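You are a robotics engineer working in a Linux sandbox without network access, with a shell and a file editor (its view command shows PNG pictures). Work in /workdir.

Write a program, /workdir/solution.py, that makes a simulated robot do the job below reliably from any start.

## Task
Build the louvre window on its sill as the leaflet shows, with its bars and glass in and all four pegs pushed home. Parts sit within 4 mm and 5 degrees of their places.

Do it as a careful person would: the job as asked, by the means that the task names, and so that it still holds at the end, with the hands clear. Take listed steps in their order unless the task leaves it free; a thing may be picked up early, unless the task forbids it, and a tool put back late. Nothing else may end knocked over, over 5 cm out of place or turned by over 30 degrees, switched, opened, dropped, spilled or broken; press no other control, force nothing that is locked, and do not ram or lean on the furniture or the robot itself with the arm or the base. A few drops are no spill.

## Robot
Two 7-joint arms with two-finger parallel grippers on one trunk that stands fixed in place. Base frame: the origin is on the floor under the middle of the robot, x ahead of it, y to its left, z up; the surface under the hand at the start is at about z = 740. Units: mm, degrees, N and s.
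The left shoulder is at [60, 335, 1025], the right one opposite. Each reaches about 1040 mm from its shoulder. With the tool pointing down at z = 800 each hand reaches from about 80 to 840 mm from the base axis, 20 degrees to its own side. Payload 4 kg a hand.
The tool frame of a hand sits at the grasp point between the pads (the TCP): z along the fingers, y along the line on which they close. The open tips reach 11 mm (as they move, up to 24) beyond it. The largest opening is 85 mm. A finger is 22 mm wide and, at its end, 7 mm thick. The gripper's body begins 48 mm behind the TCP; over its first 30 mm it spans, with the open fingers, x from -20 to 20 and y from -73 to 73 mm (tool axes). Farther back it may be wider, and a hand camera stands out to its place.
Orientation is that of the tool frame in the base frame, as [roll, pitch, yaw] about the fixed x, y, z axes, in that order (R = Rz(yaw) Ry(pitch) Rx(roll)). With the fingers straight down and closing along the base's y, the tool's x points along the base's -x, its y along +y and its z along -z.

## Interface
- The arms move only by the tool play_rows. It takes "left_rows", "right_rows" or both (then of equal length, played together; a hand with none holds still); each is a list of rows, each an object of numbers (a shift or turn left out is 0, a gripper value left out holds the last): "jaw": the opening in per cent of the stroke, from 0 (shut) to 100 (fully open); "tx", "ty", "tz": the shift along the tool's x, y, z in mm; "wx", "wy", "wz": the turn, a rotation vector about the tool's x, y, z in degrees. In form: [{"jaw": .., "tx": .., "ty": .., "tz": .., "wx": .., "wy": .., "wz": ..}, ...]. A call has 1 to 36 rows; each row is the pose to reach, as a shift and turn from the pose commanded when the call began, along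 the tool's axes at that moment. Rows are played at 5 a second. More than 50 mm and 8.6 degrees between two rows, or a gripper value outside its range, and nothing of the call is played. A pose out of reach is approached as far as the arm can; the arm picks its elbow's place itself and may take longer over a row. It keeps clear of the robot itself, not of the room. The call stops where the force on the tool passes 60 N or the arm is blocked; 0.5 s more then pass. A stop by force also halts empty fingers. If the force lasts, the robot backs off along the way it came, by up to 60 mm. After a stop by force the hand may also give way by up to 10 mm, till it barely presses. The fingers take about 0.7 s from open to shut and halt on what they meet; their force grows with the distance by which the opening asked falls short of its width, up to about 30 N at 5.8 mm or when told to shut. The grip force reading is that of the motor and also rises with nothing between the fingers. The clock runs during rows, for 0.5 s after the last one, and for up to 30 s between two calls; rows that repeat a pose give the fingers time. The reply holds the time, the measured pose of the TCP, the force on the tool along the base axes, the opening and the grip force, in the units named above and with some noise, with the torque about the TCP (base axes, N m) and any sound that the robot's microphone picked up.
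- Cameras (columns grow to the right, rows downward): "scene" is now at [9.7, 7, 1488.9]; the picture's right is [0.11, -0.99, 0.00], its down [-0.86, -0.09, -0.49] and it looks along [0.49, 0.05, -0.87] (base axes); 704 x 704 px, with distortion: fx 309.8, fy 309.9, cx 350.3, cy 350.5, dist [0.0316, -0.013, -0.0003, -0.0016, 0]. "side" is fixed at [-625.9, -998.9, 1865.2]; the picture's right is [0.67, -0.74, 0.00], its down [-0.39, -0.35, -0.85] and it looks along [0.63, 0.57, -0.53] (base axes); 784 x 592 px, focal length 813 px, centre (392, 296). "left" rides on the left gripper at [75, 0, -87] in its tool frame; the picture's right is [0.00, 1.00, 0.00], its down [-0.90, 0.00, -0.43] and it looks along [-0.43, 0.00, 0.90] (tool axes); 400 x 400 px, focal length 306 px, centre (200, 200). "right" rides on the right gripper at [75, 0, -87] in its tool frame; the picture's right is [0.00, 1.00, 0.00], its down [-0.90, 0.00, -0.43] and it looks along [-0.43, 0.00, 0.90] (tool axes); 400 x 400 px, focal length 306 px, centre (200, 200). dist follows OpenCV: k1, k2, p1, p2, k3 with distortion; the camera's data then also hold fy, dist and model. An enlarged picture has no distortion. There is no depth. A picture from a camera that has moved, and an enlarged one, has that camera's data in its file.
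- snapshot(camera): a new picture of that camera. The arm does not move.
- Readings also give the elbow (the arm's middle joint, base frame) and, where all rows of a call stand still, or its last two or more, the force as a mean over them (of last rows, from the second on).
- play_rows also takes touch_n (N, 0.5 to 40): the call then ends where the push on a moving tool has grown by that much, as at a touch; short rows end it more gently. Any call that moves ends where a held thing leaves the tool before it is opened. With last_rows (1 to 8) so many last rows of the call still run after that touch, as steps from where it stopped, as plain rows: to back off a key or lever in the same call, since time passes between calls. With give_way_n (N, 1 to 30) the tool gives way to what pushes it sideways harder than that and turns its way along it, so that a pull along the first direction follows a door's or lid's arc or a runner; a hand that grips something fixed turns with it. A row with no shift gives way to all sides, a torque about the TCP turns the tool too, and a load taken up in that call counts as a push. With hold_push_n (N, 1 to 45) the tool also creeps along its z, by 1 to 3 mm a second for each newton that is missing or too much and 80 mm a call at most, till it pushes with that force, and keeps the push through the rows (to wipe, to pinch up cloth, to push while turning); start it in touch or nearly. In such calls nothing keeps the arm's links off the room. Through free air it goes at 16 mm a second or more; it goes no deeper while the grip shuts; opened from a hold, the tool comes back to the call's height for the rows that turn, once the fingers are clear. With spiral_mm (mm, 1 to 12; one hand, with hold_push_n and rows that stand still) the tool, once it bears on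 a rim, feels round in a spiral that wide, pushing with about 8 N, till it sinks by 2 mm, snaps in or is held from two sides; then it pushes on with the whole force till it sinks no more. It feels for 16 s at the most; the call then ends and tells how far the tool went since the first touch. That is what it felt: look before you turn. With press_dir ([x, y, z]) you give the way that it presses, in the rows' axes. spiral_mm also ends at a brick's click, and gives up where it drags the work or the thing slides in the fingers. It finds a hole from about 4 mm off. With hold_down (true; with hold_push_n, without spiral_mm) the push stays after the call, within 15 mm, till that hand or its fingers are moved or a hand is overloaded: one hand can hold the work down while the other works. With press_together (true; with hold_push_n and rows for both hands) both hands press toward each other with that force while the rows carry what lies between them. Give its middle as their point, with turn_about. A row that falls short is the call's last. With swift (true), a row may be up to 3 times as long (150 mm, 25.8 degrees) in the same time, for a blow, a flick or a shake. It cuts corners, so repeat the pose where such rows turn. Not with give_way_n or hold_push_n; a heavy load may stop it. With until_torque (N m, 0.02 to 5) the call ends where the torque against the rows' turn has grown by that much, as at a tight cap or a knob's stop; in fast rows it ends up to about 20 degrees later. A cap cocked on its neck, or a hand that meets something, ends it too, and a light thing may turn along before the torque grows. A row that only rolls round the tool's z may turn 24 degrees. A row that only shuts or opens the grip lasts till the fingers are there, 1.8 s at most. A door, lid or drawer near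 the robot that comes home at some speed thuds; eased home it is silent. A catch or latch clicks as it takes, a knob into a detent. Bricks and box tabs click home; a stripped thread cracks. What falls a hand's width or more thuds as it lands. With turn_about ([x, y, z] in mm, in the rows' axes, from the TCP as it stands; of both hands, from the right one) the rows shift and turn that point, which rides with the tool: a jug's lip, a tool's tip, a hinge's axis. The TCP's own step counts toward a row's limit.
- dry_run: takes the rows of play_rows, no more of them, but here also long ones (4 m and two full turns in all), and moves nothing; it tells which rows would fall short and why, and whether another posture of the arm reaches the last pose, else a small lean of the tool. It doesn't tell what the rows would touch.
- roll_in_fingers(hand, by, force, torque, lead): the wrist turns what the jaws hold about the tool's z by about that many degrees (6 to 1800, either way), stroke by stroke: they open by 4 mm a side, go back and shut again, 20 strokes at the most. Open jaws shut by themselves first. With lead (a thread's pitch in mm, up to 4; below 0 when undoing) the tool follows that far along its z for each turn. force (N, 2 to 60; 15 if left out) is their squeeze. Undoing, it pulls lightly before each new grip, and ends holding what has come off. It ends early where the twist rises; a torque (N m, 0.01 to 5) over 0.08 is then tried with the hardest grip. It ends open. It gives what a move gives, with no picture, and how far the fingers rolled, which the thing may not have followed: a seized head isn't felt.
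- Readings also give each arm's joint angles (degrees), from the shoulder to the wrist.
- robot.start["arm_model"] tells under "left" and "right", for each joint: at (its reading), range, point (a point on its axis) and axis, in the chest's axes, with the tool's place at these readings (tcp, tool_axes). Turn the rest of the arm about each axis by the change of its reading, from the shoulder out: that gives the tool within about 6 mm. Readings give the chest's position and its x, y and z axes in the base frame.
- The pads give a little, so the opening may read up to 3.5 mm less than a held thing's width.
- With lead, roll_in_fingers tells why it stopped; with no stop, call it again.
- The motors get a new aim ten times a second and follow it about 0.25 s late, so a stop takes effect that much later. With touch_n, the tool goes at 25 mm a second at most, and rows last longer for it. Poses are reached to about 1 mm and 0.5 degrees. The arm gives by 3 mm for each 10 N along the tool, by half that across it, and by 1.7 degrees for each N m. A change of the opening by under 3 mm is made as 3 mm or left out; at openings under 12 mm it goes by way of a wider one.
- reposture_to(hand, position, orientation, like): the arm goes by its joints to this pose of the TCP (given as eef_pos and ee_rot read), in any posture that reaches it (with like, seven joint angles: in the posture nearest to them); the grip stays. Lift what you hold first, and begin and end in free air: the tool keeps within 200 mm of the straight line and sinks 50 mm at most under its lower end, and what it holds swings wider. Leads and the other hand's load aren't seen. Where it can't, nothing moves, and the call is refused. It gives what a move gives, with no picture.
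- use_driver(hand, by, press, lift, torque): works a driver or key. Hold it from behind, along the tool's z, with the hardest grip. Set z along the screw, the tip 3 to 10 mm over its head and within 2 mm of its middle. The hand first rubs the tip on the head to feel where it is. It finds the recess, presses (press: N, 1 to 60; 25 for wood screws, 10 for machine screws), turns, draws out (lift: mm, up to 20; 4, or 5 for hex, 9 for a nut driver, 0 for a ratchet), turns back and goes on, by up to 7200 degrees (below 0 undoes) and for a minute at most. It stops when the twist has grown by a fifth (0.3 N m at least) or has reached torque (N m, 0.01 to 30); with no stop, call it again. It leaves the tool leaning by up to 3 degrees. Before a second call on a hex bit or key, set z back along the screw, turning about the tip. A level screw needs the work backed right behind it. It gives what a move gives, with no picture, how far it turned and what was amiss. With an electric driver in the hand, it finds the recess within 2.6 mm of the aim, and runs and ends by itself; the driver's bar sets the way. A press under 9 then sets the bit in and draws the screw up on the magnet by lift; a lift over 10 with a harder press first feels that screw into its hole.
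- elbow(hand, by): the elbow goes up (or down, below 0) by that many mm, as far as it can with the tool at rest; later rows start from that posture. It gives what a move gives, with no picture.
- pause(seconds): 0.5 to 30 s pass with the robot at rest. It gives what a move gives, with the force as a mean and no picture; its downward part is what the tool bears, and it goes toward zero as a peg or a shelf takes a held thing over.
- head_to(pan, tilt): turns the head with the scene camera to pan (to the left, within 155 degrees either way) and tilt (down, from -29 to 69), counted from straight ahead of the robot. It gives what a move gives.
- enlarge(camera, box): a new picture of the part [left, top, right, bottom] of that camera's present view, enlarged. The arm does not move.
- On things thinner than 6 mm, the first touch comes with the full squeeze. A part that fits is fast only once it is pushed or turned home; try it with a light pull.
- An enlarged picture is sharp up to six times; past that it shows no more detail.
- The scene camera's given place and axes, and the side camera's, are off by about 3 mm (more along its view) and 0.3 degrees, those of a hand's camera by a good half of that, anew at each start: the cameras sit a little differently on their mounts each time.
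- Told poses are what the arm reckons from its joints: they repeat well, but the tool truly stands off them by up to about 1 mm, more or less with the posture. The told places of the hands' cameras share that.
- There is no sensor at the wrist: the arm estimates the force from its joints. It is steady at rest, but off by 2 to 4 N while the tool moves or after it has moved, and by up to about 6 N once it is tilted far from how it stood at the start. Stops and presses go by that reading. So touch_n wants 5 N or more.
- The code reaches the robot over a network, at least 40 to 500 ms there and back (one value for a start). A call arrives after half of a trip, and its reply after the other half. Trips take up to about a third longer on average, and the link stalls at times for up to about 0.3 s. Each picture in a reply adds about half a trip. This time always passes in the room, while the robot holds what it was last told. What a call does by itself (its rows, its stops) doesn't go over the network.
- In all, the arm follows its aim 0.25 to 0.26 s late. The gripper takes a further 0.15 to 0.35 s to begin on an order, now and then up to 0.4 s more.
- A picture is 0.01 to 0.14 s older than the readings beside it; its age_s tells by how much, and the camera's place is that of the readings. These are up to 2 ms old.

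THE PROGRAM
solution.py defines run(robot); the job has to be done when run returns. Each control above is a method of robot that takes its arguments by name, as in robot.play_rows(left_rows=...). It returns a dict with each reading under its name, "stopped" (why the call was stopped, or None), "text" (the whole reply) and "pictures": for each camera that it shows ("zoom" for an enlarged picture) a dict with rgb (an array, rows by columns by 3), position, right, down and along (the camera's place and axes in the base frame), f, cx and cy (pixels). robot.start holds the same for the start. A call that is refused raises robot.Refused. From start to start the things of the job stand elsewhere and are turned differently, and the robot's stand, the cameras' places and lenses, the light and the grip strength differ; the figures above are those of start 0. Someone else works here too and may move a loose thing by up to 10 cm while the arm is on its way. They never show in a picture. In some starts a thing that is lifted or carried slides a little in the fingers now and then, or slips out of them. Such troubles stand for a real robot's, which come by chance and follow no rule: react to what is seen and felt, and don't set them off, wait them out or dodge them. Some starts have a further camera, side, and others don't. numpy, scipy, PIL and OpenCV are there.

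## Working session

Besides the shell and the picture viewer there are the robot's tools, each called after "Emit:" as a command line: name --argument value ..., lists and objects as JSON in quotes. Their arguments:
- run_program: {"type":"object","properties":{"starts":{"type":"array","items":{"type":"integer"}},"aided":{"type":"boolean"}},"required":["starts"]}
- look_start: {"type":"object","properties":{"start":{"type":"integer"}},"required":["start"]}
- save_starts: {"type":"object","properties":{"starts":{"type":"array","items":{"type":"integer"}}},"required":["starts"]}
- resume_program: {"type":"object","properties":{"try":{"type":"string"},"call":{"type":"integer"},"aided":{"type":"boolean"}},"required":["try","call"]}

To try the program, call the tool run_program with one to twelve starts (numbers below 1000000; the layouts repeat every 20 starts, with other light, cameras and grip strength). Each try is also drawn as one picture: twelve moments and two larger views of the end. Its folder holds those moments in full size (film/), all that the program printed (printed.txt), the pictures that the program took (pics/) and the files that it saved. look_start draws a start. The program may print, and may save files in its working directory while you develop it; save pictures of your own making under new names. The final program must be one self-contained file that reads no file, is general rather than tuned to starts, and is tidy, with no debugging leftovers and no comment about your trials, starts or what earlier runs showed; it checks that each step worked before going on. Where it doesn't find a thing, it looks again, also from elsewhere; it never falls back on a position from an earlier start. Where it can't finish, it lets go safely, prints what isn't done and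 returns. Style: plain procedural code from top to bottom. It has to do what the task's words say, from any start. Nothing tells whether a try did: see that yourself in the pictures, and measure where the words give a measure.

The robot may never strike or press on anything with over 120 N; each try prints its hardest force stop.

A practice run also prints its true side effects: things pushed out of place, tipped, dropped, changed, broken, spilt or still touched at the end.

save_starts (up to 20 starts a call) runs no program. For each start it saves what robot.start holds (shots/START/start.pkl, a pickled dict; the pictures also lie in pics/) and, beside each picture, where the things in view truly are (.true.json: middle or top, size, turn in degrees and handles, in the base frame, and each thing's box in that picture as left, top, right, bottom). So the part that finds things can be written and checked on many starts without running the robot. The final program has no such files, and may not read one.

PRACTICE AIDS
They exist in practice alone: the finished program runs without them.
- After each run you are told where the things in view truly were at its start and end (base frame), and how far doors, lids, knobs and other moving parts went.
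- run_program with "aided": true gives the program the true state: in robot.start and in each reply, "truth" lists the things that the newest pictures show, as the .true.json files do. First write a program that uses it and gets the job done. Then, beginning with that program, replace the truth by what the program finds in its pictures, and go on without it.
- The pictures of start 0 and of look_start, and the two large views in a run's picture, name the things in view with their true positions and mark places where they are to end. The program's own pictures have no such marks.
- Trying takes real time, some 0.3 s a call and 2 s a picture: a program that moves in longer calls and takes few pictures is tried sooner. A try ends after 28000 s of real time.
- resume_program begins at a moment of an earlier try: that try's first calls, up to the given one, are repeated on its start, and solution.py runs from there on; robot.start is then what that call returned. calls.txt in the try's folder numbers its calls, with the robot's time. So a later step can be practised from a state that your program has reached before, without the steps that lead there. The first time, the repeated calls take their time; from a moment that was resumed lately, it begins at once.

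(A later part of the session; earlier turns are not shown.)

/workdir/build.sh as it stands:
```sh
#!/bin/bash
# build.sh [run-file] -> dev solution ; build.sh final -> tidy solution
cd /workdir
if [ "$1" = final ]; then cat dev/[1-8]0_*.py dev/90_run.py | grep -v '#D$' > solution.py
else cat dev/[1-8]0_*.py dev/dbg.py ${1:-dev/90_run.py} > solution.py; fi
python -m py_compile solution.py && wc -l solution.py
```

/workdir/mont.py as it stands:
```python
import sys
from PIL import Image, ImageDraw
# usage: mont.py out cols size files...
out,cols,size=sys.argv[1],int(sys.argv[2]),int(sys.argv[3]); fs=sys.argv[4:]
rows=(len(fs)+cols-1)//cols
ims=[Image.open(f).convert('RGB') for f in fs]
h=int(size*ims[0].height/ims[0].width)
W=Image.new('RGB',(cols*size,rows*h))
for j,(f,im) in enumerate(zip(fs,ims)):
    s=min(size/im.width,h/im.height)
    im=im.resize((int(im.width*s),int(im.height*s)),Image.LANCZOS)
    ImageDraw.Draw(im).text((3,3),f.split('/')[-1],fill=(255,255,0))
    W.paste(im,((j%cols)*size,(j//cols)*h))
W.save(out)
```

```bash
cd /workdir && cat dev/30_motion.py dev/40_find.py
```

```text
# ---------------------------------------------------------------- motion

def tool_pose(hand):
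    pose = shift(*job["last"][hand + "_eef_pos"])
    pose[:3, :3] = Rotation.from_euler("xyz", job["last"][hand + "_ee_rot"], degrees=True).as_matrix()
    return pose


def finger_reach(opening):
    """How far the finger tips lie beyond the grasp point."""
    return 24 - 57 * (1 - np.sqrt(1 - (opening / 114 - 0.1) ** 2))


def call(control, **arguments):
    reply = getattr(job["robot"], control)(**arguments)
    job["last"] = {**job["last"], **reply}
    for hand in HANDS:
        relocate(job[hand], tool_pose(hand))
    return reply


def path(start, poses, stride):
    """Even steps along straight legs through the poses, with a rest at each corner."""
    steps = []
    for pose in poses:
        twist = between(start, pose)
        count = int(np.ceil(max(norm(twist[:3]) / stride, norm(twist[3:]) / 7.5)))
        steps += [start @ from_twist(twist * (i + 1) / count) for i in range(count)] + [pose]
        start = pose
    return steps


def rows_for(start, steps, opening=None):
    rows = [dict(zip(("tx", "ty", "tz", "wx", "wy", "wz"), map(float, between(start, step)))) for step in steps]
    if opening is not None:
        for row in rows:
            row["jaw"] = float(min(opening / 0.85, 100))
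    return rows


def move(hand, *poses, stride=40.0, opening=None, **options):
    """Moves the tool through the poses. Tells whether it got there without being stopped."""
    steps = path(tool_pose(hand), poses, stride)
    start = tool_pose(hand)
    while steps:
        batch, steps = steps[:36], steps[36:]
        if call("play_rows", **{hand + "_rows": rows_for(start, batch, opening)}, **options)["stopped"]:
            return False
        start = batch[-1]
    if norm(between(poses[-1], tool_pose(hand))) > 3: note("SHORT", hand, fmt(between(poses[-1], tool_pose(hand))), job["last"][hand + "_joint angles"])  #D
    return True


def set_jaws(hand, opening):
    """Opens or shuts the fingers to that many mm, and gives their opening."""
    call("play_rows", **{hand + "_rows": [{"jaw": float(min(opening / 0.85, 100))}] * 2})
    return job["last"][hand + "_width"]


def raised(pose, by):
    return shift(z=by) @ pose


def at_height(pose, z):
    return raised(pose, z - pose[2, 3])


def travel(hand, goal, opening=None, height=CLEAR):
    """Goes up, over everything on the table, and down to the goal."""
    start = tool_pose(hand)
    way = [at_height(pose, max(height, pose[2, 3])) for pose in (start, goal)]
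    if norm(start[:2, 3] - goal[:2, 3]) < 15 and norm(between(start, goal)[3:]) < 10:
        way = []
    if not move(hand, *way, goal, opening=opening):
        raise Trouble("the %s arm was stopped on its way" % hand)


def park(hand):
    """Puts the arm out of the way, its elbow out of the head's view."""
    side = 1 if hand == "left" else -1
    goal = shift(450, 410 * side, 1180) @ pointing(0, 30 * side)
    if norm(between(tool_pose(hand), goal)) > 10:
        travel(hand, goal)
    if side * job["last"][hand + "_elbow"][1] < 320:
        call("reposture_to", hand=hand, position=goal[:3, 3].tolist(), orientation=[180.0, 0.0, side * -150.0],
             like=[-19.0 * side, 12.0, -10.0 * side, 68.0, 2.0 * side, 100.0, 160.0 if side > 0 else 20.0])
        note("reposture", hand, job["last"][hand + "_joint angles"], pp(tool_pose(hand)))  #D


def strain(hand, pose):
    """How far the arm would be stretched or folded beyond its easy reach."""
    reach = norm(apply(pose, (0, 0, -WRIST)) - SHOULDER[hand])
    return max(255 - reach, reach - 680, 0)

# ---------------------------------------------------------------- finding things

def spot(views, thing, span=(8, 8, 0, 0, 0, 3)):
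    """Fits a thing that stands on the table to the views. Tells whether it is there; if not, it keeps its pose."""
    before = thing["pose"]
    search(views, thing, span, 40000 if span[0] > 30 else 2000)
    fit(views, [(thing, ON_TABLE)], 2.0)
    there = support(views, thing) > 0.55
    note("spot", thing["name"], [v["id"] for v in views], pp(thing["pose"]), fmt(between(before, thing["pose"])), "%.2f" % support(views, thing))  #D
    if not there:
        relocate(thing, before)
    return there


def find(thing):
    """Searches the table round a thing with the head's camera and, failing that, with a hand's."""
    span = (200, 170, 0, 0, 0, 45)
    for hand in HANDS:
        park(hand)
    region = [corners(thing) + (x, y, 0) for x in (-span[0], span[0]) for y in (-span[1], span[1])]
    if spot([look("scene", np.vstack(region))], thing, span):
        spot([look("scene", corners(thing), 30)], thing)
        return
    x, y = thing["pose"][:2, 3]
    hand, side = ("left", 1) if y > 0 else ("right", -1)
    for ahead in (0, -100, 100):
        travel(hand, shift(x + ahead - 100, y, 1170) @ pointing(0, 15 * side))
        if spot([look(hand)], thing, span):
            return
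    raise Trouble("cannot find the " + thing["name"])


def survey():
    """Finds the sill, the rail and the holders of the other parts, each on its side of the table."""
    sill = new_part("sill", beam_model(124, 370, 40, FRAME_X, (18.8, 28.8), 5.25, -15), shift(550, 30, TABLE + 40))
    rail = new_part("head rail", beam_model(58, 350, 32, 0, (19.6, 29.6), 6.4, -16), shift(450, 30, TABLE + 32))
    rack = new_part("bar rack", block_model(220, 80, 40), shift(520, -220, TABLE + 40))
    block = new_part("peg block", block_model(55, 128, 37), shift(520, -340, TABLE + 37))
    stand = new_part("jamb stand", block_model(220, 80, 40), shift(520, 300, TABLE + 40))
    job.update(sill=sill, rail=rail, rack=rack, block=block)
    job["bars"] = [new_part("bar", bar_model(), shift(42 * k, 0, -32), rack) for k in range(-2, 3)]
    job["jambs"] = {side: new_part("jamb", jamb_model(side), shift(-60 * side), stand) for side in (1, -1)}
    for y in (-48, -16, 16, 48):
        new_part("peg", peg_model(), shift(-27.5, y, -14), block)
    things = [sill, rail, rack, block, stand]
    for thing in things:
        find(thing)
    calibrate(things)


def calibrate(things):
    """Fits the cameras' mounts, so that all their views agree on the things on the table."""
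    views = []
    for hand, side in (("right", -1), ("left", 1)):
        views.append(look(hand))
        middle = (job["sill"]["pose"][:3, 3] + job["rail"]["pose"][:3, 3]) / 2
        for yaw, back, aside, lean in ((-15, 30, 80, 0), (15, 120, 0, 15), (75, 40, 30, 0)):
            move(hand, shift(middle[0] - back, middle[1] + side * aside, 1090) @ turn("z", side * yaw) @ pointing(lean))
            views.append(look(hand))
        park(hand)
    views += [look("scene", np.vstack([corners(thing) for thing in group]), 30) for group in (things[:2], things[2:4], things[4:])]
    slack = {"scene": (3, 3, 6, 0.3, 0.3, 0.3), "left": (2, 2, 2, 0.2, 0.2, 0.2), "right": (2, 2, 2, 0.2, 0.2, 0.2)}
    for reach in (8.0, 2.0):
        mounts = fit(views, [(thing, ON_TABLE) for thing in things], reach, slack)
    for camera, mount in mounts.items():
        job[camera]["mount"] = mount
        note("mount", camera, pp(mount))  #D
    for thing in things: note(thing["name"], pp(thing["pose"]), fmt([support([v], thing) for v in views], 2))  #D
```

```bash
cd /workdir && cat dev/50_handle.py dev/60_steps.py dev/90_run.py dev/dbg.py dev/t7.py dev/t8.py dev/t9.py
```

```text
# ---------------------------------------------------------------- handling parts

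def backed(tool, by):
    """The tool's pose, drawn back upward in the plane between its fingers."""
    way = UP - tool[:3, 1] * tool[2, 1]
    return shift(*way * by / norm(way)) @ tool


def pick(hand, part, grip, opening, width, hover=60.0):
    """Takes a part from above; grip() gives the tool's pose for the part's present place."""
    base = part["holder"] or part
    for _ in range(4):
        travel(hand, backed(grip(), hover), opening)
        views = [look(hand, corners(base), 25)]
        if not spot(views, base):
            find(base)
            continue
        draw(views, [base] + contents(base))  #D
        move(hand, backed(grip(), 50))
        if move(hand, grip(), stride=5.0, touch_n=10):
            note("grip", part["name"], fmt(between(grip(), tool_pose(hand))), job["last"][hand + "_joint angles"])  #D
            if abs(set_jaws(hand, 0) - width) < 3:
                part["holder"] = job[hand]
                return
            set_jaws(hand, opening)
        move(hand, backed(tool_pose(hand), hover))
    raise Trouble("cannot get hold of the " + part["name"])


def tool_for(hand, goal):
    """The tool's pose that puts the held part at the goal."""
    return goal @ inverse(contents(job[hand])[0]["pose"]) @ tool_pose(hand)


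def sight(hand, views, anchors):
    """Measures the held part against the parts that it is to meet. Tells whether it was seen."""
    held = job[hand]
    before = held["pose"]  #D
    fit(views, [(anchor, np.zeros(6)) for anchor in anchors], 2.5, {view["camera"]: LENS for view in views})
    search(views, held, (10, 2, 20, 1, 5, 1))
    fit(views, [(held, IN_FINGERS)], 1.5)
    note("sight", [v["id"] for v in views], fmt(between(before, held["pose"])), "held", fmt([support([v], held) for v in views], 2), "anchors", fmt([support([v], a) for a in anchors for v in views], 2), [fmt(between(v["told"] @ job[v["camera"]]["mount"], v["pose"]), 2) for v in views]); draw(views, [held] + anchors)  #D
    held["pose"] = tool_pose(hand)
    return support(views, held) > 0.5


def line_up(hand, goal, lead):
    """Brings the held part to the goal, and its leading point exactly so."""
    part = contents(job[hand])[0]
    move(hand, tool_for(hand, goal), stride=10.0)
    for _ in range(2):
        miss = apply(goal, lead) - apply(part["pose"], lead)
        if norm(miss) > 0.6:
            move(hand, shift(*miss) @ tool_pose(hand))
    note("lined", fmt(apply(part["pose"], lead) - apply(goal, lead), 2), fmt(between(goal, part["pose"])[3:], 2), job["last"][hand + "_joint angles"])  #D


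def slide_in(hand, seat, way, force):
    """Pushes the held part along the way until it meets something. Gives how far it stays short of the seat."""
    part = contents(job[hand])[0]
    left = (seat[:3, 3] - part["pose"][:3, 3]) @ way
    move(hand, shift(*way * (left + 4)) @ tool_pose(hand), stride=2.0, touch_n=force)
    note("in", fmt(between(seat, part["pose"]), 2), fmt(job["last"][hand + "_force"]))  #D
    return (seat[:3, 3] - part["pose"][:3, 3]) @ way


def let_go(hand, holder, opening, back=60.0):
    contents(job[hand])[0]["holder"] = holder
    set_jaws(hand, opening)
    move(hand, backed(tool_pose(hand), back), stride=15.0)

# ---------------------------------------------------------------- the steps

def set_bar(bar, hole):
    hand, sill = "right", job["sill"]
    pick(hand, bar, lambda: bar["pose"] @ shift(z=BAR_LENGTH - 12) @ pointing(22), 30, 10)
    move(hand, raised(tool_pose(hand), 65), stride=15.0)
    mouth = apply(sill["pose"], (BAR_X, hole * BAR_PITCH, 0))
    heading = np.degrees(np.arctan2(*(mouth - SHOULDER[hand])[1::-1]))
    seat = shift(*mouth - BAR_DEPTH * UP) @ turn("z", (yaw_of(sill["pose"]) + heading) / 2 - 10)
    move(hand, tool_for(hand, raised(seat, BAR_DEPTH + 30)))
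    views = [look(hand, [mouth, mouth + (0, 0, 60)], 60), look("scene", [mouth, mouth + (0, 0, 120)], 70)]
    sight(hand, views, [sill])
    line_up(hand, raised(seat, BAR_DEPTH + 5), (0, 0, 0))
    slide_in(hand, seat, -UP, 6)
    let_go(hand, sill, 30)


def set_jamb(side):
    hand, sill, jamb = "left", job["sill"], job["jambs"][side]
    pick(hand, jamb, lambda: jamb["pose"] @ shift(z=JAMB_HEIGHT + 7) @ pointing(15), 55, 28)
    move(hand, raised(tool_pose(hand), 60), stride=15.0)
    x, y, z = apply(inverse(sill["pose"]), jamb["pose"][:3, 3])
    way = [(min(x, -125), y), (-125, side * JAMB_Y), (FRAME_X, side * JAMB_Y)]
    move(hand, *[tool_for(hand, sill["pose"] @ shift(x, y, TENON + 25)) for x, y in way], stride=25.0)
    seat = sill["pose"] @ shift(FRAME_X, side * JAMB_Y)
    mouth = seat[:3, 3]
    views = [look(hand, [mouth, mouth + (0, 0, 100)], 70), look("scene", [mouth, mouth + (0, 0, 200)], 70)]
    sight(hand, views, [sill])
    line_up(hand, raised(seat, TENON + 5), (0, 0, -TENON))
    slide_in(hand, seat, -UP, 10)
    let_go(hand, sill, 55)


def pick_rail():
    rail = job["rail"]
    pick("left", rail, lambda: rail["pose"] @ shift(z=-6) @ pointing(0, 90), 85, 58, hover=150)


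def clear_rail():
    """Lays the head rail far enough from the sill for the pegs to go in."""
    hand, rail, sill = "left", job["rail"], job["sill"]
    if apply(inverse(sill["pose"]), corners(rail))[:, 0].max() < -62 - PEG_ROOM:
        return
    pick_rail()
    aside = apply(inverse(sill["pose"]), rail["pose"][:3, 3])[1]
    seat = sill["pose"] @ shift(-62 - PEG_ROOM - 31, aside, -8)
    move(hand, raised(tool_pose(hand), 12), tool_for(hand, raised(seat, 12)), stride=15.0)
    slide_in(hand, seat, -UP, 8)
    let_go(hand, None, 85)


ROLLS = (0, -10, 10, -19, 19, -27, 27)
PEG_GRIP = shift(-19, 0, 12) @ pointing(14)


def rolled(hand, axis, tool):
    """The tool's pose in the frame of a peg's axis, rolled about that as far as the arm needs."""
    return min((axis @ turn("x", roll) @ tool for roll in ROLLS), key=lambda pose: strain(hand, pose))


def gap_to_rack(points):
    pose, half = solids_of(job["rack"])[0]
    return (np.abs(apply(inverse(pose), points)) - half)[:, :2].max(1).min()


def next_peg(hand):
    """An end peg of the block and a grip on it, rolled away from the other pegs as far as the arm needs."""
    pegs = contents(job["block"])
    choices = [(pegs[0 if roll >= 0 else -1], turn("x", roll) @ PEG_GRIP) for roll in ROLLS]

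    def cost(choice):
        tool = choice[0]["pose"] @ choice[1]
        fingers = apply(tool, [(x, y, z) for x in (-11, 11) for y in (-21, 21) for z in (-5, 24)])
        drawn = choice[0]["pose"] @ shift(-PEG_SHAFT - 6) @ choice[1]
        return strain(hand, drawn) + 20 * max(-gap_to_rack(fingers), 0)
    return min(choices, key=cost)


def room_for_pegs(pegs):
    """The least shift of the peg block that lets the fingers draw each peg out past the bar rack."""
    sweep = [(x, y, 0) for x in range(-88, 1, 4) for y in (-21, 0, 21)]
    points = np.vstack([corners(job["block"])] + [apply(peg["pose"], sweep) for peg in pegs])
    steps = sorted(((x, y, 0) for x in range(-44, 45, 2) for y in range(-44, 1, 2)), key=np.linalg.norm)
    return next((step for step in steps if gap_to_rack(points + step) > 1), (0, 0, 0))


def fetch_peg(hand):
    block = job["block"]
    peg, grip = next_peg(hand)
    pick(hand, peg, lambda: peg["pose"] @ grip, 22, 15, hover=100)
    aside = shift(*room_for_pegs([peg] + contents(block)))
    note("aside", fmt(aside[:3, 3]), job["last"][hand + "_joint angles"])  #D
    relocate(block, aside @ block["pose"])
    move(hand, aside @ tool_pose(hand), tool_for(hand, aside @ peg["pose"] @ shift(-PEG_SHAFT - 6)), stride=6.0)
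    peg["pose"] = peg["pose"] @ grip @ inverse(PEG_GRIP)
    return peg


def peg_seat(beam, side):
    solid, half = beam["model"]["solids"][0]
    return beam["pose"] @ shift(-half[0], side * JAMB_Y, -15 if beam is job["sill"] else -16)


def set_peg(beam, side):
    hand = "right"
    peg = fetch_peg(hand)
    travel(hand, rolled(hand, peg_seat(beam, side) @ shift(-PEG_SHAFT - 15), PEG_GRIP))
    sight(hand, [look(hand, corners(peg), 45)], [beam])
    seat = peg_seat(beam, side) @ turn("x", between(level(peg["pose"]), peg["pose"])[3])
    way = seat[:3, 0]
    line_up(hand, seat @ shift(-PEG_SHAFT - 3), (PEG_SHAFT, 0, 0))
    slide_in(hand, seat @ shift(-12), way, 6)
    let_go(hand, beam, 24, 35)
    seat = peg_seat(beam, side)
    ready = rolled(hand, seat, shift(-PEG_HEAD - 18) @ pointing(30) @ shift(11, 0, -24))
    move(hand, backed(ready, 35), opening=0)
    move(hand, ready, stride=10.0)
    move(hand, shift(*way * 25) @ tool_pose(hand), stride=1.0, touch_n=6)
    note("pushed", fmt(apply(inverse(seat) @ tool_pose(hand), (-11, 0, 24))), job["last"][hand + "_joint angles"])  #D
    relocate(peg, seat)
    move(hand, ready, backed(ready, 40), stride=15.0)
    set_jaws(hand, 60)
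    views = [look(hand, corners(peg), 45)]
    fit(views, [(beam, np.zeros(6))], 2.5, {hand: LENS})
    search(views, peg, (15, 0, 0, 0, 0, 0), 300)
    fit(views, [(peg, (2, 0.5, 0.2, 0, 0, 0))], 1.5)
    note("peg", fmt(between(seat, peg["pose"])), "%.2f" % support(views, peg)); draw(views, [beam, peg])  #D


def find_blades():
    crate = new_part("rack of glass", model([]), shift(550, 450, TABLE + 10) @ turn("z", 0))
    job["blades"] = [new_part("glass blade", blade_model(), shift(0, y) @ turn("z", 90), crate) for y in (-36, 0, 36)]
    find(crate)


def set_blade(blade, index):
    hand, sill = "left", job["sill"]
    pick(hand, blade, lambda: blade["pose"] @ shift(z=64) @ pointing(0, 90), 24, 5, hover=170)
    move(hand, raised(tool_pose(hand), 90), stride=15.0)
    seat = sill["pose"] @ shift(FRAME_X) @ clip_frame(index)
    way = -seat[:3, 2]
    travel(hand, tool_for(hand, seat @ shift(z=125)), height=1110)
    move(hand, tool_for(hand, seat @ shift(z=90)), stride=15.0)
    views = [look("scene", np.vstack([corners(blade), apply(seat, [(0, -150, 0), (0, 150, 0)])]), 15), look(hand)]
    sight(hand, views, [sill, *job["jambs"].values()])
    line_up(hand, seat @ shift(z=80), (0, 0, 0))
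    slide_in(hand, seat, way, 6)
    blade["holder"] = sill
    set_jaws(hand, 16)
    move(hand, tool_pose(hand) @ shift(z=-70), stride=15.0)


def set_rail():
    hand, sill, rail = "left", job["sill"], job["rail"]
    pick_rail()
    seat = sill["pose"] @ shift(FRAME_X, 0, JAMB_HEIGHT + 32)
    move(hand, raised(tool_pose(hand), 30), stride=15.0)
    travel(hand, tool_for(hand, raised(seat, TENON + 25)), height=1100)
    views = [look("scene", np.vstack([corners(rail), apply(seat, (0, 0, -90))]), 15), look(hand)]
    sight(hand, views, list(job["jambs"].values()))
    line_up(hand, raised(seat, TENON + 4), (0, 0, -32))
    slide_in(hand, seat, -UP, 8)
    return seat


def run(robot):
    job.clear()
    job.update(robot=robot, last=dict(robot.start), parts=[])
    dev_start(robot)  #D
    set_up_cameras()
    survey()
    for bar, hole in zip(job["bars"], (2, 1, 0, -1, -2)):
        set_bar(bar, hole)
    park("right")
    dev_save("bars")  #D


# ================================================================ development only
import pickle, time
DBG={'n':0,'calls':0,'views':[]}
def fmt(a,n=1): return '['+' '.join('%.*f'%(n,x) for x in np.ravel(a))+']'
def pp(P): return fmt(P[:3,3])+fmt(Rotation.from_matrix(P[:3,:3]).as_euler('xyz',degrees=True),2)
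def note(*a):
    with open('log.txt','a') as f: print('%d'%DBG['calls'],*a,file=f)
def dev_start(robot):
    DBG.update(n=0,calls=0,views=[])
    class R:
        Refused=robot.Refused; start=robot.start
        def __getattr__(s,k):
            def f(**kw):
                r=getattr(robot,k)(**kw); DBG['calls']+=1; DBG['reply']=r
                if k=='enlarge': DBG['rgb']=r['pictures']['zoom']['rgb']
                if r.get('truth'): DBG['truth']=r['truth']
                if k in('play_rows','pause','reposture_to'):
                    hs=[h for h in HANDS if h+'_rows' in kw] or HANDS
                    snd=[l for l in r['text'].splitlines() if 'sound' in l.lower() or 'heard' in l.lower()]
                    if r['stopped'] or snd or max(norm(np.array(r[h+'_force'])) for h in hs)>7 or DBG.get('loud'):
                        note('   >',k,*[(h[0],fmt(r[h+'_eef_pos']),fmt(r[h+'_force']),r[h+'_width']) for h in hs],(r['stopped'] or '')[:150],*snd)
                return r
            return f
    job['robot']=R()
_look=look
def look(camera, points=None, margin=15.0):
    v=_look(camera,points,margin); v['id']=DBG['calls']; v['rgb']=DBG['rgb']
    d={k:v[k] for k in('camera','told','f','centre','arms','pose','id')}; d['rgb']=cv2.imencode('.jpg',v['rgb'][...,::-1],[1,97])[1]
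    d['parts']=[(p['name'],p['pose']) for p in job['parts']]; d['tool']={h:tool_pose(h) for h in HANDS}
    with open('views.pkl','ab') as f: pickle.dump(d,f)
    return v
def overlay(view,parts,size=600):
    k=size/view['rgb'].shape[0]; im=cv2.resize(np.ascontiguousarray(view['rgb'][...,::-1]),None,fx=k,fy=k,interpolation=cv2.INTER_CUBIC)
    for part in parts:
        P,way,off=match_edges(view,part,1.0)
        for u,o in zip(project(view,apply(part['pose'],P))*k-.5,off):
            cv2.circle(im,(int(u[0]*16),int(u[1]*16)),16,(0,255,0) if abs(o)<0.8 else (255,0,255),-1,cv2.LINE_AA,4)
    cv2.putText(im,str(view['id']),(5,20),0,.7,(0,255,255),2)
    return im
def draw(views,parts):
    for v in views: cv2.imwrite('ov%04d.jpg'%v['id'],overlay(v,parts))
def dev_save(name):
    note('SAVE',name,'call',DBG['calls'])
    pickle.dump({k:v for k,v in job.items() if k not in('robot','last')},open('job_%s.pkl'%name,'wb'))
def dev_load(path):
    job.update(pickle.load(open(path,'rb')))
    for h in HANDS: relocate(job[h],tool_pose(h))
def leans():
    sill=job['sill']; v=[look('scene',np.vstack([corners(p) for p in [sill]+contents(sill)]),15)]
    fit(v,[(sill,ON_TABLE)],2); out=[]
    for k,b in zip((2,1,0,-1,-2),job['bars']):
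        b['pose']=sill['pose']@shift(BAR_X,k*BAR_PITCH,-BAR_DEPTH)
        search(v,b,(.5,.5,0,2.5,2.5,0)); fit(v,[(b,(.5,.5,.1,2,2,0))],1.5); out.append(fmt(apply(inverse(sill['pose'])@b['pose'],(0,0,254))[:2]-(BAR_X,k*BAR_PITCH))+'%.2f'%support(v,b))
    note('leans',*out,'sill',pp(sill['pose'])); draw(v,[sill]+contents(sill))
def run(robot):
    job.clear(); job.update(robot=robot,last=dict(robot.start),parts=[]); dev_start(robot)
    set_up_cameras(); survey()
    for bar, hole in zip(job["bars"], (2, 1, 0, -1, -2)): set_bar(bar, hole)
    park("right")
    sill=job['sill']
    for side in (1,-1): set_jamb(side); job['jambs'][side]['pose']=sill['pose']@shift(FRAME_X,side*JAMB_Y)
    clear_rail(); park("left"); dev_save("jambs")
    for side in (1,-1): set_peg(sill,side)
    park("right"); leans(); dev_save("pegs")
    find_blades()
    for k,b in enumerate(job['blades']): set_blade(b,k)
    park("left"); leans(); dev_save("blades")
def run(robot):
    job.clear(); job.update(robot=robot,last=dict(robot.start),parts=[]); dev_start(robot)
    dev_load('/workdir/runs/010_start21/job_jambs.pkl'); sill=job['sill']
    for side in (1,-1): set_peg(sill,side)
    park("right"); leans(); dev_save("pegs")
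    find_blades()
    for k,b in enumerate(job['blades']): set_blade(b,k)
    park("left"); leans(); dev_save("blades")
def run(robot):
    job.clear(); job.update(robot=robot,last=dict(robot.start),parts=[]); dev_start(robot)
    dev_load('/workdir/runs/011_start21/job_blades.pkl'); sill=job['sill']; rail=job['rail']
    seat=set_rail(); dev_save('railtouch'); DBG['loud']=1
    call('pause',seconds=1)
    for r in(2,3,4):
        start=tool_pose('left')
        a=np.radians(np.arange(1,25)*30); k=r*np.minimum(1,np.minimum(np.arange(1,25),np.arange(23,-1,-1))/3)
        rep=call('play_rows',left_rows=[{'tx':float(q*np.cos(t)),'ty':float(q*np.sin(t))} for t,q in zip(a,k)],hold_push_n=6)
        note(r,fmt(between(seat,rail['pose']),2),rep['text'].split('head pan')[1][20:])
        if between(seat,rail['pose'])[2]<2: break
    let_go('left',sill,85); park('left')
    v=[look('scene',np.vstack([corners(rail),corners(sill)]),15)]; fit(v,[(rail,(3,3,3,1,1,1))],4); note(fmt(between(seat,rail['pose']),2)); draw(v,[rail,sill]); dev_save('rail'); DBG['loud']=0
    for side in (1,-1): set_peg(rail,side)
    park('right')
    v=[look('scene',np.vstack([corners(rail),corners(sill)]),15)]; fit(v,[(rail,(3,3,3,1,1,1))],4); note(fmt(between(seat,rail['pose']),2)); draw(v,[rail,sill])
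```

```bash
cd /workdir && ./build.sh dev/t9.py
```

```text
974 solution.py
```

Emit:
resume_program --try "011_start21" --call 242

```text
start 21: the program ran to its end; ended at 573 s after 62 calls; force stops 0; side effects: none; picture: runs/013_start21/film.png
truly, at the start (base frame, mm): window sill middle [602.0, 60.0, 760.0], turned -92.0 degrees; left jamb middle [464.0, 300.0, 885.0], turned -87.0 degrees; right jamb middle [583.0, 319.0, 885.0], turned -87.0 degrees; burglar bar middle [372.0, -192.0, 875.0], turned -99.0 degrees; burglar bar middle [415.0, -193.0, 875.0], turned -99.0 degrees; burglar bar middle [455.0, -205.0, 875.0], turned -99.0 degrees; burglar bar middle [498.0, -206.0, 875.0], turned -99.0 degrees; burglar bar middle [537.0, -217.0, 875.0], turned -99.0 degrees; glass blade middle [488.0, 497.0, 788.0], turned -14.0 degrees; glass blade middle [479.0, 463.0, 788.0], turned -14.0 degrees; glass blade middle [470.0, 428.0, 788.0], turned -14.0 degrees; head rail middle [443.0, 63.0, 756.0], turned -79.0 degrees; frame peg middle [421.0, -322.0, 763.0], turned -117.0 degrees; frame peg middle [407.0, -350.0, 763.0], turned -117.0 degrees; frame peg middle [393.0, -379.0, 763.0], turned -117.0 degrees; frame peg middle [378.0, -407.0, 763.0], turned -117.0 degrees
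truly, at the end (base frame, mm): window sill middle [602.0, 60.0, 760.0], turned -92.0 degrees; left jamb middle [573.0, 193.0, 885.0], turned -92.0 degrees; right jamb middle [564.0, -71.0, 885.0], turned -92.0 degrees; burglar bar middle [592.0, 148.0, 877.0], turned -83.0 degrees; burglar bar middle [590.0, 104.0, 877.0], turned -81.0 degrees; burglar bar middle [589.0, 60.0, 877.0], turned -82.0 degrees; burglar bar middle [587.0, 16.0, 877.0], turned -83.0 degrees; burglar bar middle [586.0, -28.0, 877.0], turned -86.0 degrees; glass blade middle [522.0, 61.0, 952.0], turned -109.0 degrees; glass blade middle [556.0, 60.0, 885.0], turned -92.0 degrees; glass blade middle [556.0, 62.0, 819.0], turned -92.0 degrees; head rail middle [570.0, 61.0, 1006.0], turned -92.0 degrees; frame peg middle [562.0, 201.0, 764.0], turned -92.0 degrees; frame peg middle [551.0, -78.0, 764.0], turned -92.0 degrees; frame peg middle [562.0, 201.0, 1004.0], turned -92.0 degrees; frame peg middle [553.0, -78.0, 1004.0], turned -92.0 degrees
```

```bash
cd /workdir && cat runs/013_start21/log.txt; ls runs/013_start21 runs/013_start21/film
```

```text
2 spot head rail [2] [403.9 64.9 772.1][0.00 -0.00 -1.80] [-0.2 0.5 -0.0 0.0 -0.0 0.1] 1.00
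4 grip head rail [0.3 -0.5 0.3 0.1 0.1 -0.2] [25.4, 42.2, -17.8, 108.3, 22.2, 32.7, 33.9]
9 sight [8, 9] [0.2 -0.0 -0.1 -0.2 0.0 0.0] held [0.98 1.00] anchors [0.84 0.00 0.87 0.00] ['[0.06 0.13 -0.09 0.01 0.00 0.00]', '[0.00 -0.00 0.00 0.00 0.00 -0.00]']
12 lined [-0.24 0.32 -0.62] [0.07 -0.03 -0.15] [18.0, 40.0, -23.7, 51.0, 15.2, 91.1, 55.7]
13    > play_rows ('l', '[569.6 61.6 1030.0]', '[-2.8 -1.8 -2.5]', 57.9) stopped in row 14 (left hand): the force on the tool changed by as much as was asked; the commanded pose now lies on the row's line, as far along as t
13 in [0.22 0.10 14.28 -0.03 -0.13 -0.15] [-2.8 -1.8 -2.5]
13 SAVE railtouch call 13
14    > pause ('l', '[569.6 61.7 1030.0]', '[-3.0 -1.7 -3.4]', 57.9) ('r', '[450.3 -408.7 1181.3]', '[0.7 2.2 -0.1]', 60.3) 
15    > play_rows ('l', '[569.1 61.4 1029.9]', '[-1.6 0.9 1.8]', 57.9) 
15 2 [-0.28 -0.12 14.18 -0.03 -0.23 -0.15] 
16    > play_rows ('l', '[569.6 61.7 1016.0]', '[0.3 0.3 1.5]', 57.9) 
16 3 [0.23 0.20 0.28 -0.03 -0.03 -0.05] 
17    > play_rows ('l', '[569.8 61.7 1016.1]', '[-1.2 0.1 0.5]', 85.2) 
18    > play_rows ('l', '[568.4 61.4 1073.4]', '[-2.0 -0.7 -0.4]', 85.2) 
19    > play_rows ('l', '[449.9 410.4 1180.2]', '[-0.8 -1.5 -1.1]', 85.2) 
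20 [0.57 0.13 -0.16 -0.00 -0.03 -0.02]
20 SAVE rail call 20
22 spot peg block [22] [410.0 -369.0 777.0][-0.00 -0.00 -26.38] [-0.1 -0.5 -0.0 0.0 0.0 0.1] 0.94
24 grip peg [-0.3 0.0 -0.6 0.0 0.1 -0.2] [0.2, 38.2, -24.0, 134.5, 72.5, 40.0, 66.9]
25 aside [0.0 0.0 0.0] [0.2, 38.2, -24.1, 134.5, 72.5, 40.0, 66.9]
28 sight [28] [0.3 0.7 -3.5 1.0 2.7 -0.9] held [0.97] anchors [1.00] ['[0.51 -0.16 0.09 0.01 0.02 -0.01]']
31 lined [0.28 -0.28 0.44] [-0.13 0.16 -0.03] [36.9, 47.3, -47.9, 56.0, 47.4, 75.2, 99.1]
32 in [3.60 0.32 0.31 -0.13 0.16 -0.03] [-0.6 0.5 -0.2]
37 SHORT right [1.0 1.3 -3.1 -0.1 0.0 -0.1] [47.2, 51.0, -39.7, 47.5, 59.0, 82.9, 100.7]
37 pushed [-11.2 1.0 1.5] [47.2, 51.0, -39.7, 47.5, 59.0, 82.9, 100.7]
40 peg [-1.7 0.3 0.0 0.0 0.0 -0.0] 1.00
42 spot peg block [42] [409.6 -369.3 777.0][-0.00 -0.00 -26.61] [-0.2 -0.5 -0.0 0.0 0.0 -0.2] 0.95
44 grip peg [-0.1 -0.5 -0.3 -0.0 -0.1 -0.1] [2.9, 41.3, -21.8, 134.0, 70.9, 45.8, 67.8]
45 aside [0.0 0.0 0.0] [2.9, 41.3, -21.8, 134.0, 70.9, 45.8, 67.8]
48 sight [48] [0.5 -0.3 -3.1 -1.0 1.0 0.6] held [0.96] anchors [0.65] ['[0.43 0.15 -0.08 -0.01 0.01 -0.01]']
51 lined [0.04 -0.32 0.43] [0.11 -0.21 -0.21] [7.0, 22.4, -44.3, 93.4, 30.8, 62.9, 117.9]
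52 in [3.67 0.21 0.23 0.11 -0.21 -0.21] [2.3 0.4 -1.0]
57 pushed [-10.4 -0.1 0.7] [11.8, 19.3, -39.5, 100.8, 45.5, 51.9, 105.4]
60 peg [-1.8 -0.5 0.0 -0.0 0.0 0.0] 1.00
62 [1.09 0.11 -0.18 0.02 -0.02 0.13]
runs/013_start21:
calls.txt
film
film.png
job_rail.pkl
job_railtouch.pkl
log.txt
ov0002.jpg
ov0008.jpg
ov0009.jpg
ov0020.jpg
ov0022.jpg
ov0028.jpg
ov0040.jpg
ov0042.jpg
ov0048.jpg
ov0060.jpg
ov0062.jpg
pics
printed.txt
solution.py
views.pkl

runs/013_start21/film:
00_235s.png
01_248s.png
02_279s.png
03_295s.png
04_331s.png
05_353s.png
06_400s.png
07_423s.png
08_471s.png
09_497s.png
10_554s.png
11_573s.png
```

View /workdir/runs/013_start21/film.png

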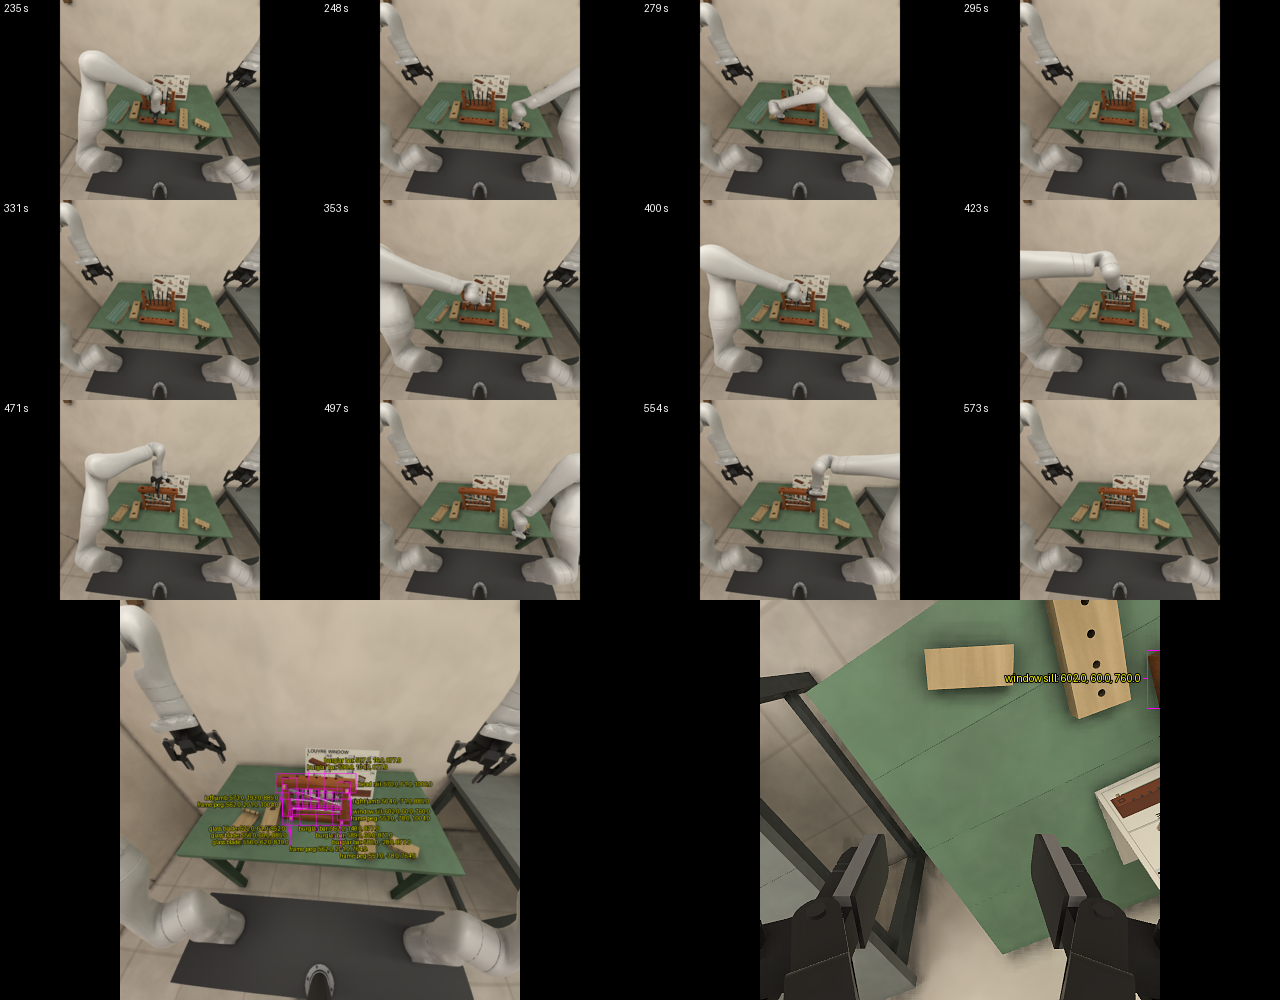

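```bash
cd /workdir/runs/013_start21 && ls pics | tail -20; python ../../mont.py /tmp/m.png 3 600 ov0008.jpg ov0009.jpg ov0020.jpg ov0028.jpg ov0040.jpg ov0062.jpg; cat ../011_start21/log.txt | tail -32
```

```text
293_zoom.json
293_zoom.png
294_zoom.json
294_zoom.png
306_zoom.json
306_zoom.png
308_zoom.json
308_zoom.png
315_zoom.json
315_zoom.png
328_zoom.json
328_zoom.png
330_zoom.json
330_zoom.png
336_zoom.json
336_zoom.png
349_zoom.json
349_zoom.png
351_zoom.json
351_zoom.png
19 peg [-0.6 0.5 -0.0 0.0 0.0 -0.0] 1.00
21 spot peg block [21] [410.3 -368.6 777.0][-0.00 -0.00 -26.43] [-0.6 -0.0 -0.0 0.0 0.0 0.1] 0.97
23 grip peg [-0.0 0.9 0.4 0.1 -0.0 -0.2] [-6.1, 44.4, -39.7, 129.8, 72.4, 52.5, 63.8]
24 aside [0.0 0.0 0.0] [-6.2, 44.2, -39.8, 129.6, 71.9, 52.6, 63.9]
27 sight [27] [1.0 1.6 -3.1 1.0 1.6 0.9] held [1.00] anchors [0.80] ['[0.52 -0.43 0.19 0.02 0.02 -0.01]']
30 lined [-0.82 0.35 0.26] [0.12 -0.15 -0.11] [10.5, 48.2, -42.4, 112.0, 74.3, 41.8, 76.1]
31 in [3.33 0.66 0.42 0.12 -0.45 -0.12] [-2.0 1.5 1.7]
36    > play_rows ('r', '[497.6 -75.6 780.1]', '[1.0 0.2 0.7]', 0.0) stopped in row 22 (right hand): the force on the tool changed by as much as was asked; the commanded pose now lies on the row's line, as far along as 
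36 pushed [-16.3 -0.7 -0.3] [24.8, 44.2, -24.9, 117.9, 96.7, 36.5, 48.4]
39 peg [-0.6 0.2 0.0 -0.0 0.0 0.0] 1.00
41 leans [-4.7 0.2]0.96 [-5.4 6.0]0.95 [-5.6 0.3]0.99 [-4.7 4.7]0.98 [0.7 -0.2]0.93 sill [602.0 60.5 780.0][0.00 0.00 -1.95]
41 SAVE pegs call 41
42 spot rack of glass [42] [478.5 462.9 750.0][0.00 0.00 -14.09] [-71.5 12.9 -0.0 0.0 0.0 -14.1] 0.84
43 spot rack of glass [43] [478.1 463.2 750.0][0.00 0.00 -14.11] [-0.4 0.1 -0.0 -0.0 0.0 -0.0] 0.97
45 spot rack of glass [45] [479.0 463.3 750.0][0.00 0.00 -14.08] [0.9 0.3 0.0 0.0 -0.0 0.0] 0.93
47 grip glass blade [-0.2 -0.1 -0.2 -0.3 0.2 0.1] [-27.9, 35.7, -20.2, 108.9, 18.2, 38.5, 11.1]
53 sight [52, 53] [-0.4 0.5 -1.4 0.2 0.6 -0.5] held [1.00 1.00] anchors [0.96 0.79 0.92 0.24 0.90 0.00] ['[0.28 0.31 0.18 0.02 -0.01 0.02]', '[0.00 0.03 0.47 -0.01 0.03 -0.02]']
54 lined [0.50 0.26 -0.13] [-0.06 -0.25 0.22] [15.8, 29.8, -36.4, 110.6, 66.0, 41.3, -4.3]
56    > play_rows ('l', '[545.6 62.6 842.4]', '[-0.8 0.5 -1.9]', 4.8) stopped in row 7 (left hand): the force on the tool changed by as much as was asked; the commanded pose now lies on the row's line, as far along as th
56 in [0.93 0.54 0.22 -0.33 -0.25 0.15] [-0.8 0.5 -1.9]
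60 spot rack of glass [60] [479.0 463.5 750.0][0.00 0.00 -14.13] [-0.1 0.2 0.0 -0.0 -0.0 -0.1] 0.94
62 grip glass blade [-0.1 0.3 0.1 -0.0 0.1 0.1] [-31.8, 37.3, -20.6, 105.5, 19.0, 40.5, 14.6]
68 sight [67, 68] [-0.2 0.7 1.6 -0.0 0.1 0.4] held [0.88 1.00] anchors [0.88 0.76 0.76 0.37 0.90 0.50] ['[0.28 0.24 -0.08 0.01 -0.01 0.00]', '[0.08 -0.14 0.05 -0.00 0.02 -0.02]']
71 lined [-0.25 0.36 -0.33] [0.29 -0.29 -0.17] [10.6, 24.0, -43.2, 105.5, 55.3, 48.0, 7.7]
73 in [-0.33 -0.36 -2.92 -0.07 -0.39 -0.19] [-2.1 0.2 1.7]
77 spot rack of glass [77] [479.3 463.2 750.0][0.00 0.00 -14.14] [0.3 -0.2 -0.0 -0.0 -0.0 -0.0] 0.99
79 grip glass blade [-0.1 -0.3 -0.6 0.2 -0.1 0.1] [-35.9, 39.3, -21.8, 101.3, 20.4, 43.2, 17.7]
85 sight [84, 85] [-1.1 0.1 5.3 -0.2 0.2 0.3] held [0.89 1.00] anchors [0.85 0.51 0.76 0.37 0.88 0.47] ['[0.34 0.36 -0.65 0.02 -0.00 -0.01]', '[0.10 0.13 -0.12 -0.02 0.03 -0.03]']
88 lined [-0.47 0.33 -0.09] [0.16 0.04 0.00] [5.3, 20.0, -50.3, 97.5, 47.1, 57.1, 18.1]
90 in [0.76 -0.80 -1.65 -0.11 -0.06 -0.07] [-3.4 1.0 3.3]
94 leans [-4.7 0.1]0.86 [-5.4 6.1]0.89 [-5.6 0.2]0.89 [-4.8 4.7]0.86 [0.7 -0.1]0.78 sill [602.1 60.5 780.0][0.00 0.00 -1.96]
94 SAVE blades call 94
```

View /tmp/m.png

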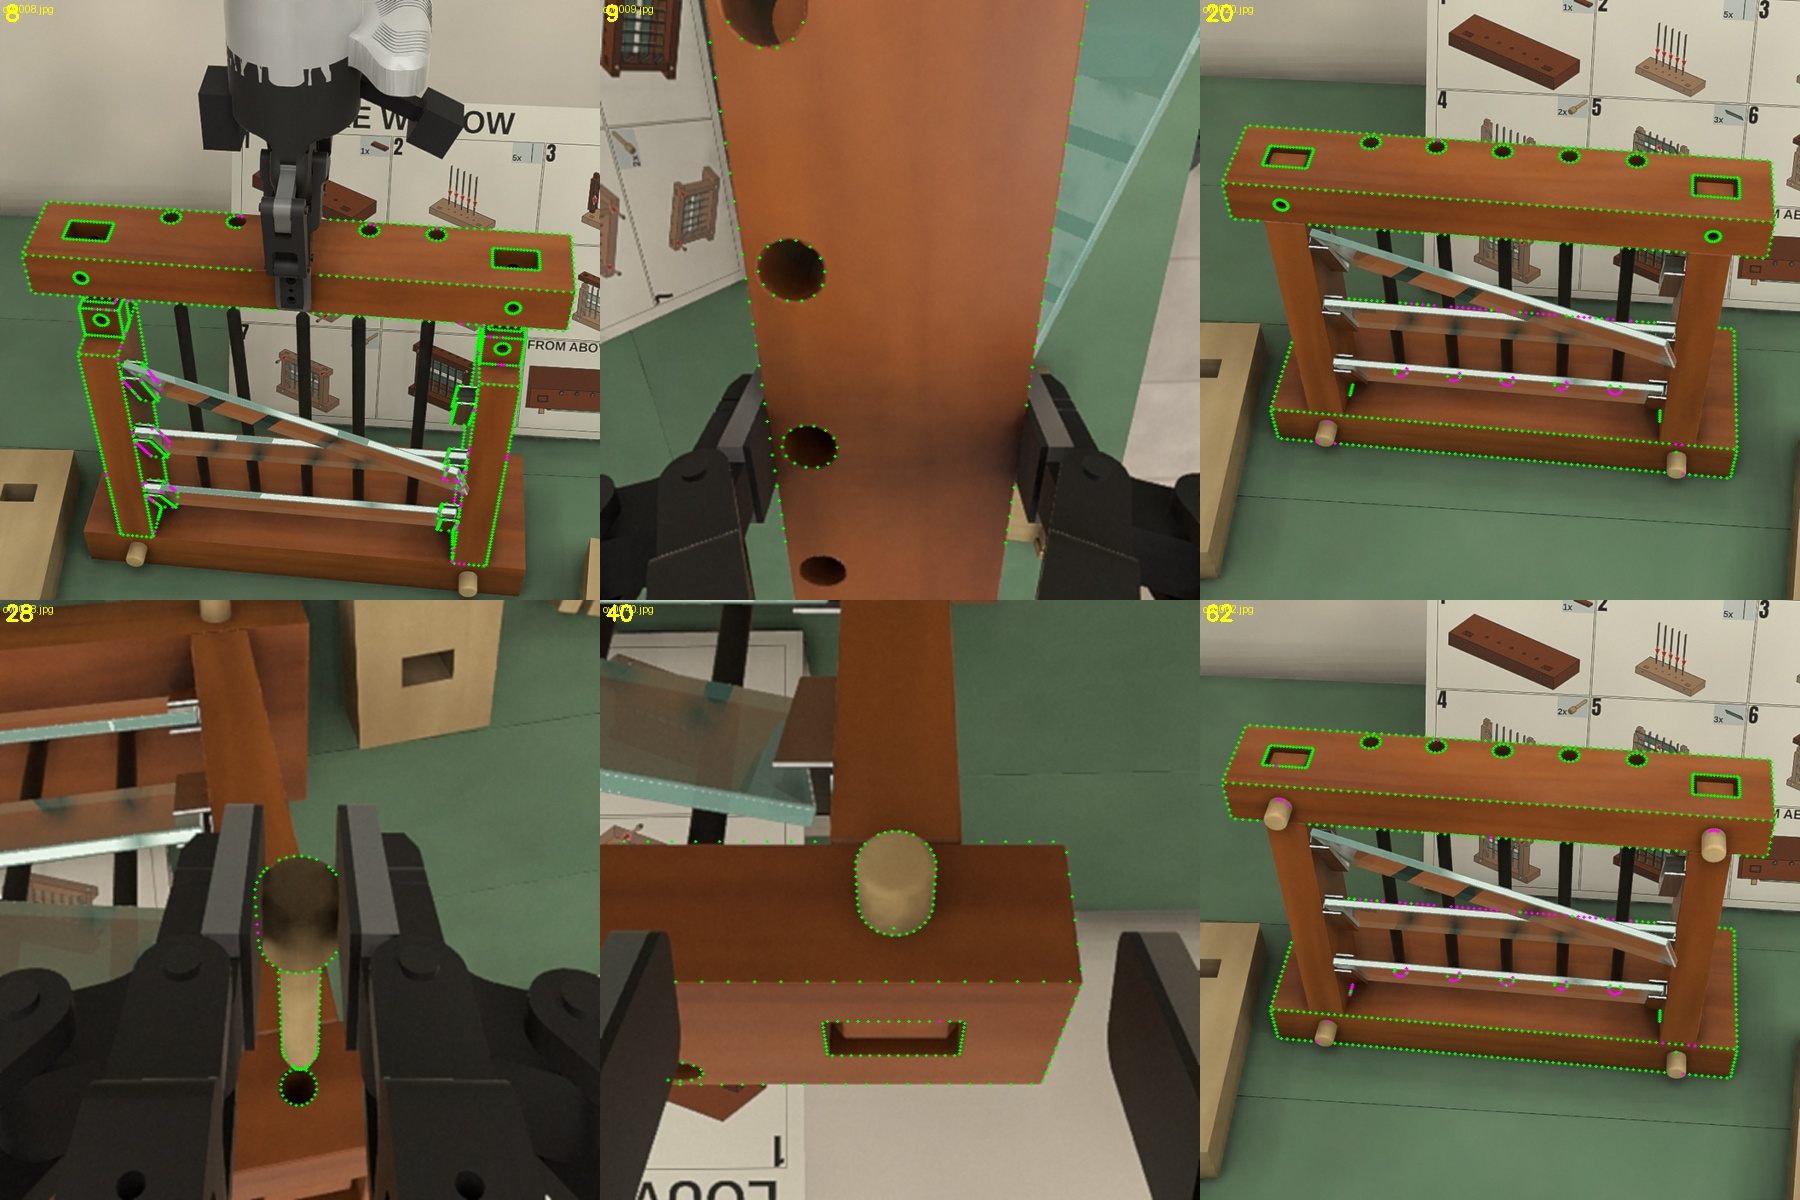

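```bash
cd /workdir/runs/013_start21 && ls pics | grep png | tr '\n' ' '; sed -n 205,246p calls.txt | tr '\n' ';'; echo; sed -n 205,246p ../011_start21/calls.txt | tr '\n' ';'; cat printed.txt | head
```

```text
284_zoom.png 286_zoom.png 293_zoom.png 294_zoom.png 306_zoom.png 308_zoom.png 315_zoom.png 328_zoom.png 330_zoom.png 336_zoom.png 349_zoom.png 351_zoom.png 205 367.2 s play_rows;206 369.0 s play_rows;207 373.9 s play_rows;208 374.0 s enlarge;209 375.7 s play_rows;210 378.6 s play_rows;211 380.0 s play_rows;212 382.2 s play_rows;213 387.5 s play_rows;214 388.9 s play_rows;215 388.9 s enlarge;216 389.0 s enlarge;217 390.5 s play_rows;218 391.4 s play_rows;219 392.4 s play_rows;220 400.1 s play_rows;221 402.2 s play_rows;222 403.5 s play_rows;223 405.3 s play_rows;224 410.2 s play_rows;225 410.3 s enlarge;226 412.0 s play_rows;227 414.7 s play_rows;228 416.1 s play_rows;229 418.1 s play_rows;230 423.1 s play_rows;231 424.4 s play_rows;232 424.6 s enlarge;233 424.7 s enlarge;234 426.1 s play_rows;235 427.1 s play_rows;236 428.0 s play_rows;237 431.3 s play_rows;238 432.6 s play_rows;239 433.9 s play_rows;240 435.7 s play_rows;241 439.9 s play_rows;242 439.9 s enlarge;243 445.2 s play_rows;244 445.2 s enlarge;245 446.7 s play_rows;246 449.7 s play_rows;
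205 367.2 s play_rows;206 369.0 s play_rows;207 373.9 s play_rows;208 374.0 s enlarge;209 375.7 s play_rows;210 378.6 s play_rows;211 380.0 s play_rows;212 382.2 s play_rows;213 387.5 s play_rows;214 388.9 s play_rows;215 388.9 s enlarge;216 389.0 s enlarge;217 390.5 s play_rows;218 391.4 s play_rows;219 392.4 s play_rows;220 400.1 s play_rows;221 402.1 s play_rows;222 403.4 s play_rows;223 405.2 s play_rows;224 410.1 s play_rows;225 410.2 s enlarge;226 411.9 s play_rows;227 414.6 s play_rows;228 416.0 s play_rows;229 418.0 s play_rows;230 423.0 s play_rows;231 424.3 s play_rows;232 424.5 s enlarge;233 424.6 s enlarge;234 426.0 s play_rows;235 427.0 s play_rows;236 427.9 s play_rows;237 435.7 s play_rows;238 437.8 s play_rows;239 439.6 s play_rows;240 441.4 s play_rows;241 445.4 s play_rows;242 445.5 s enlarge;
```

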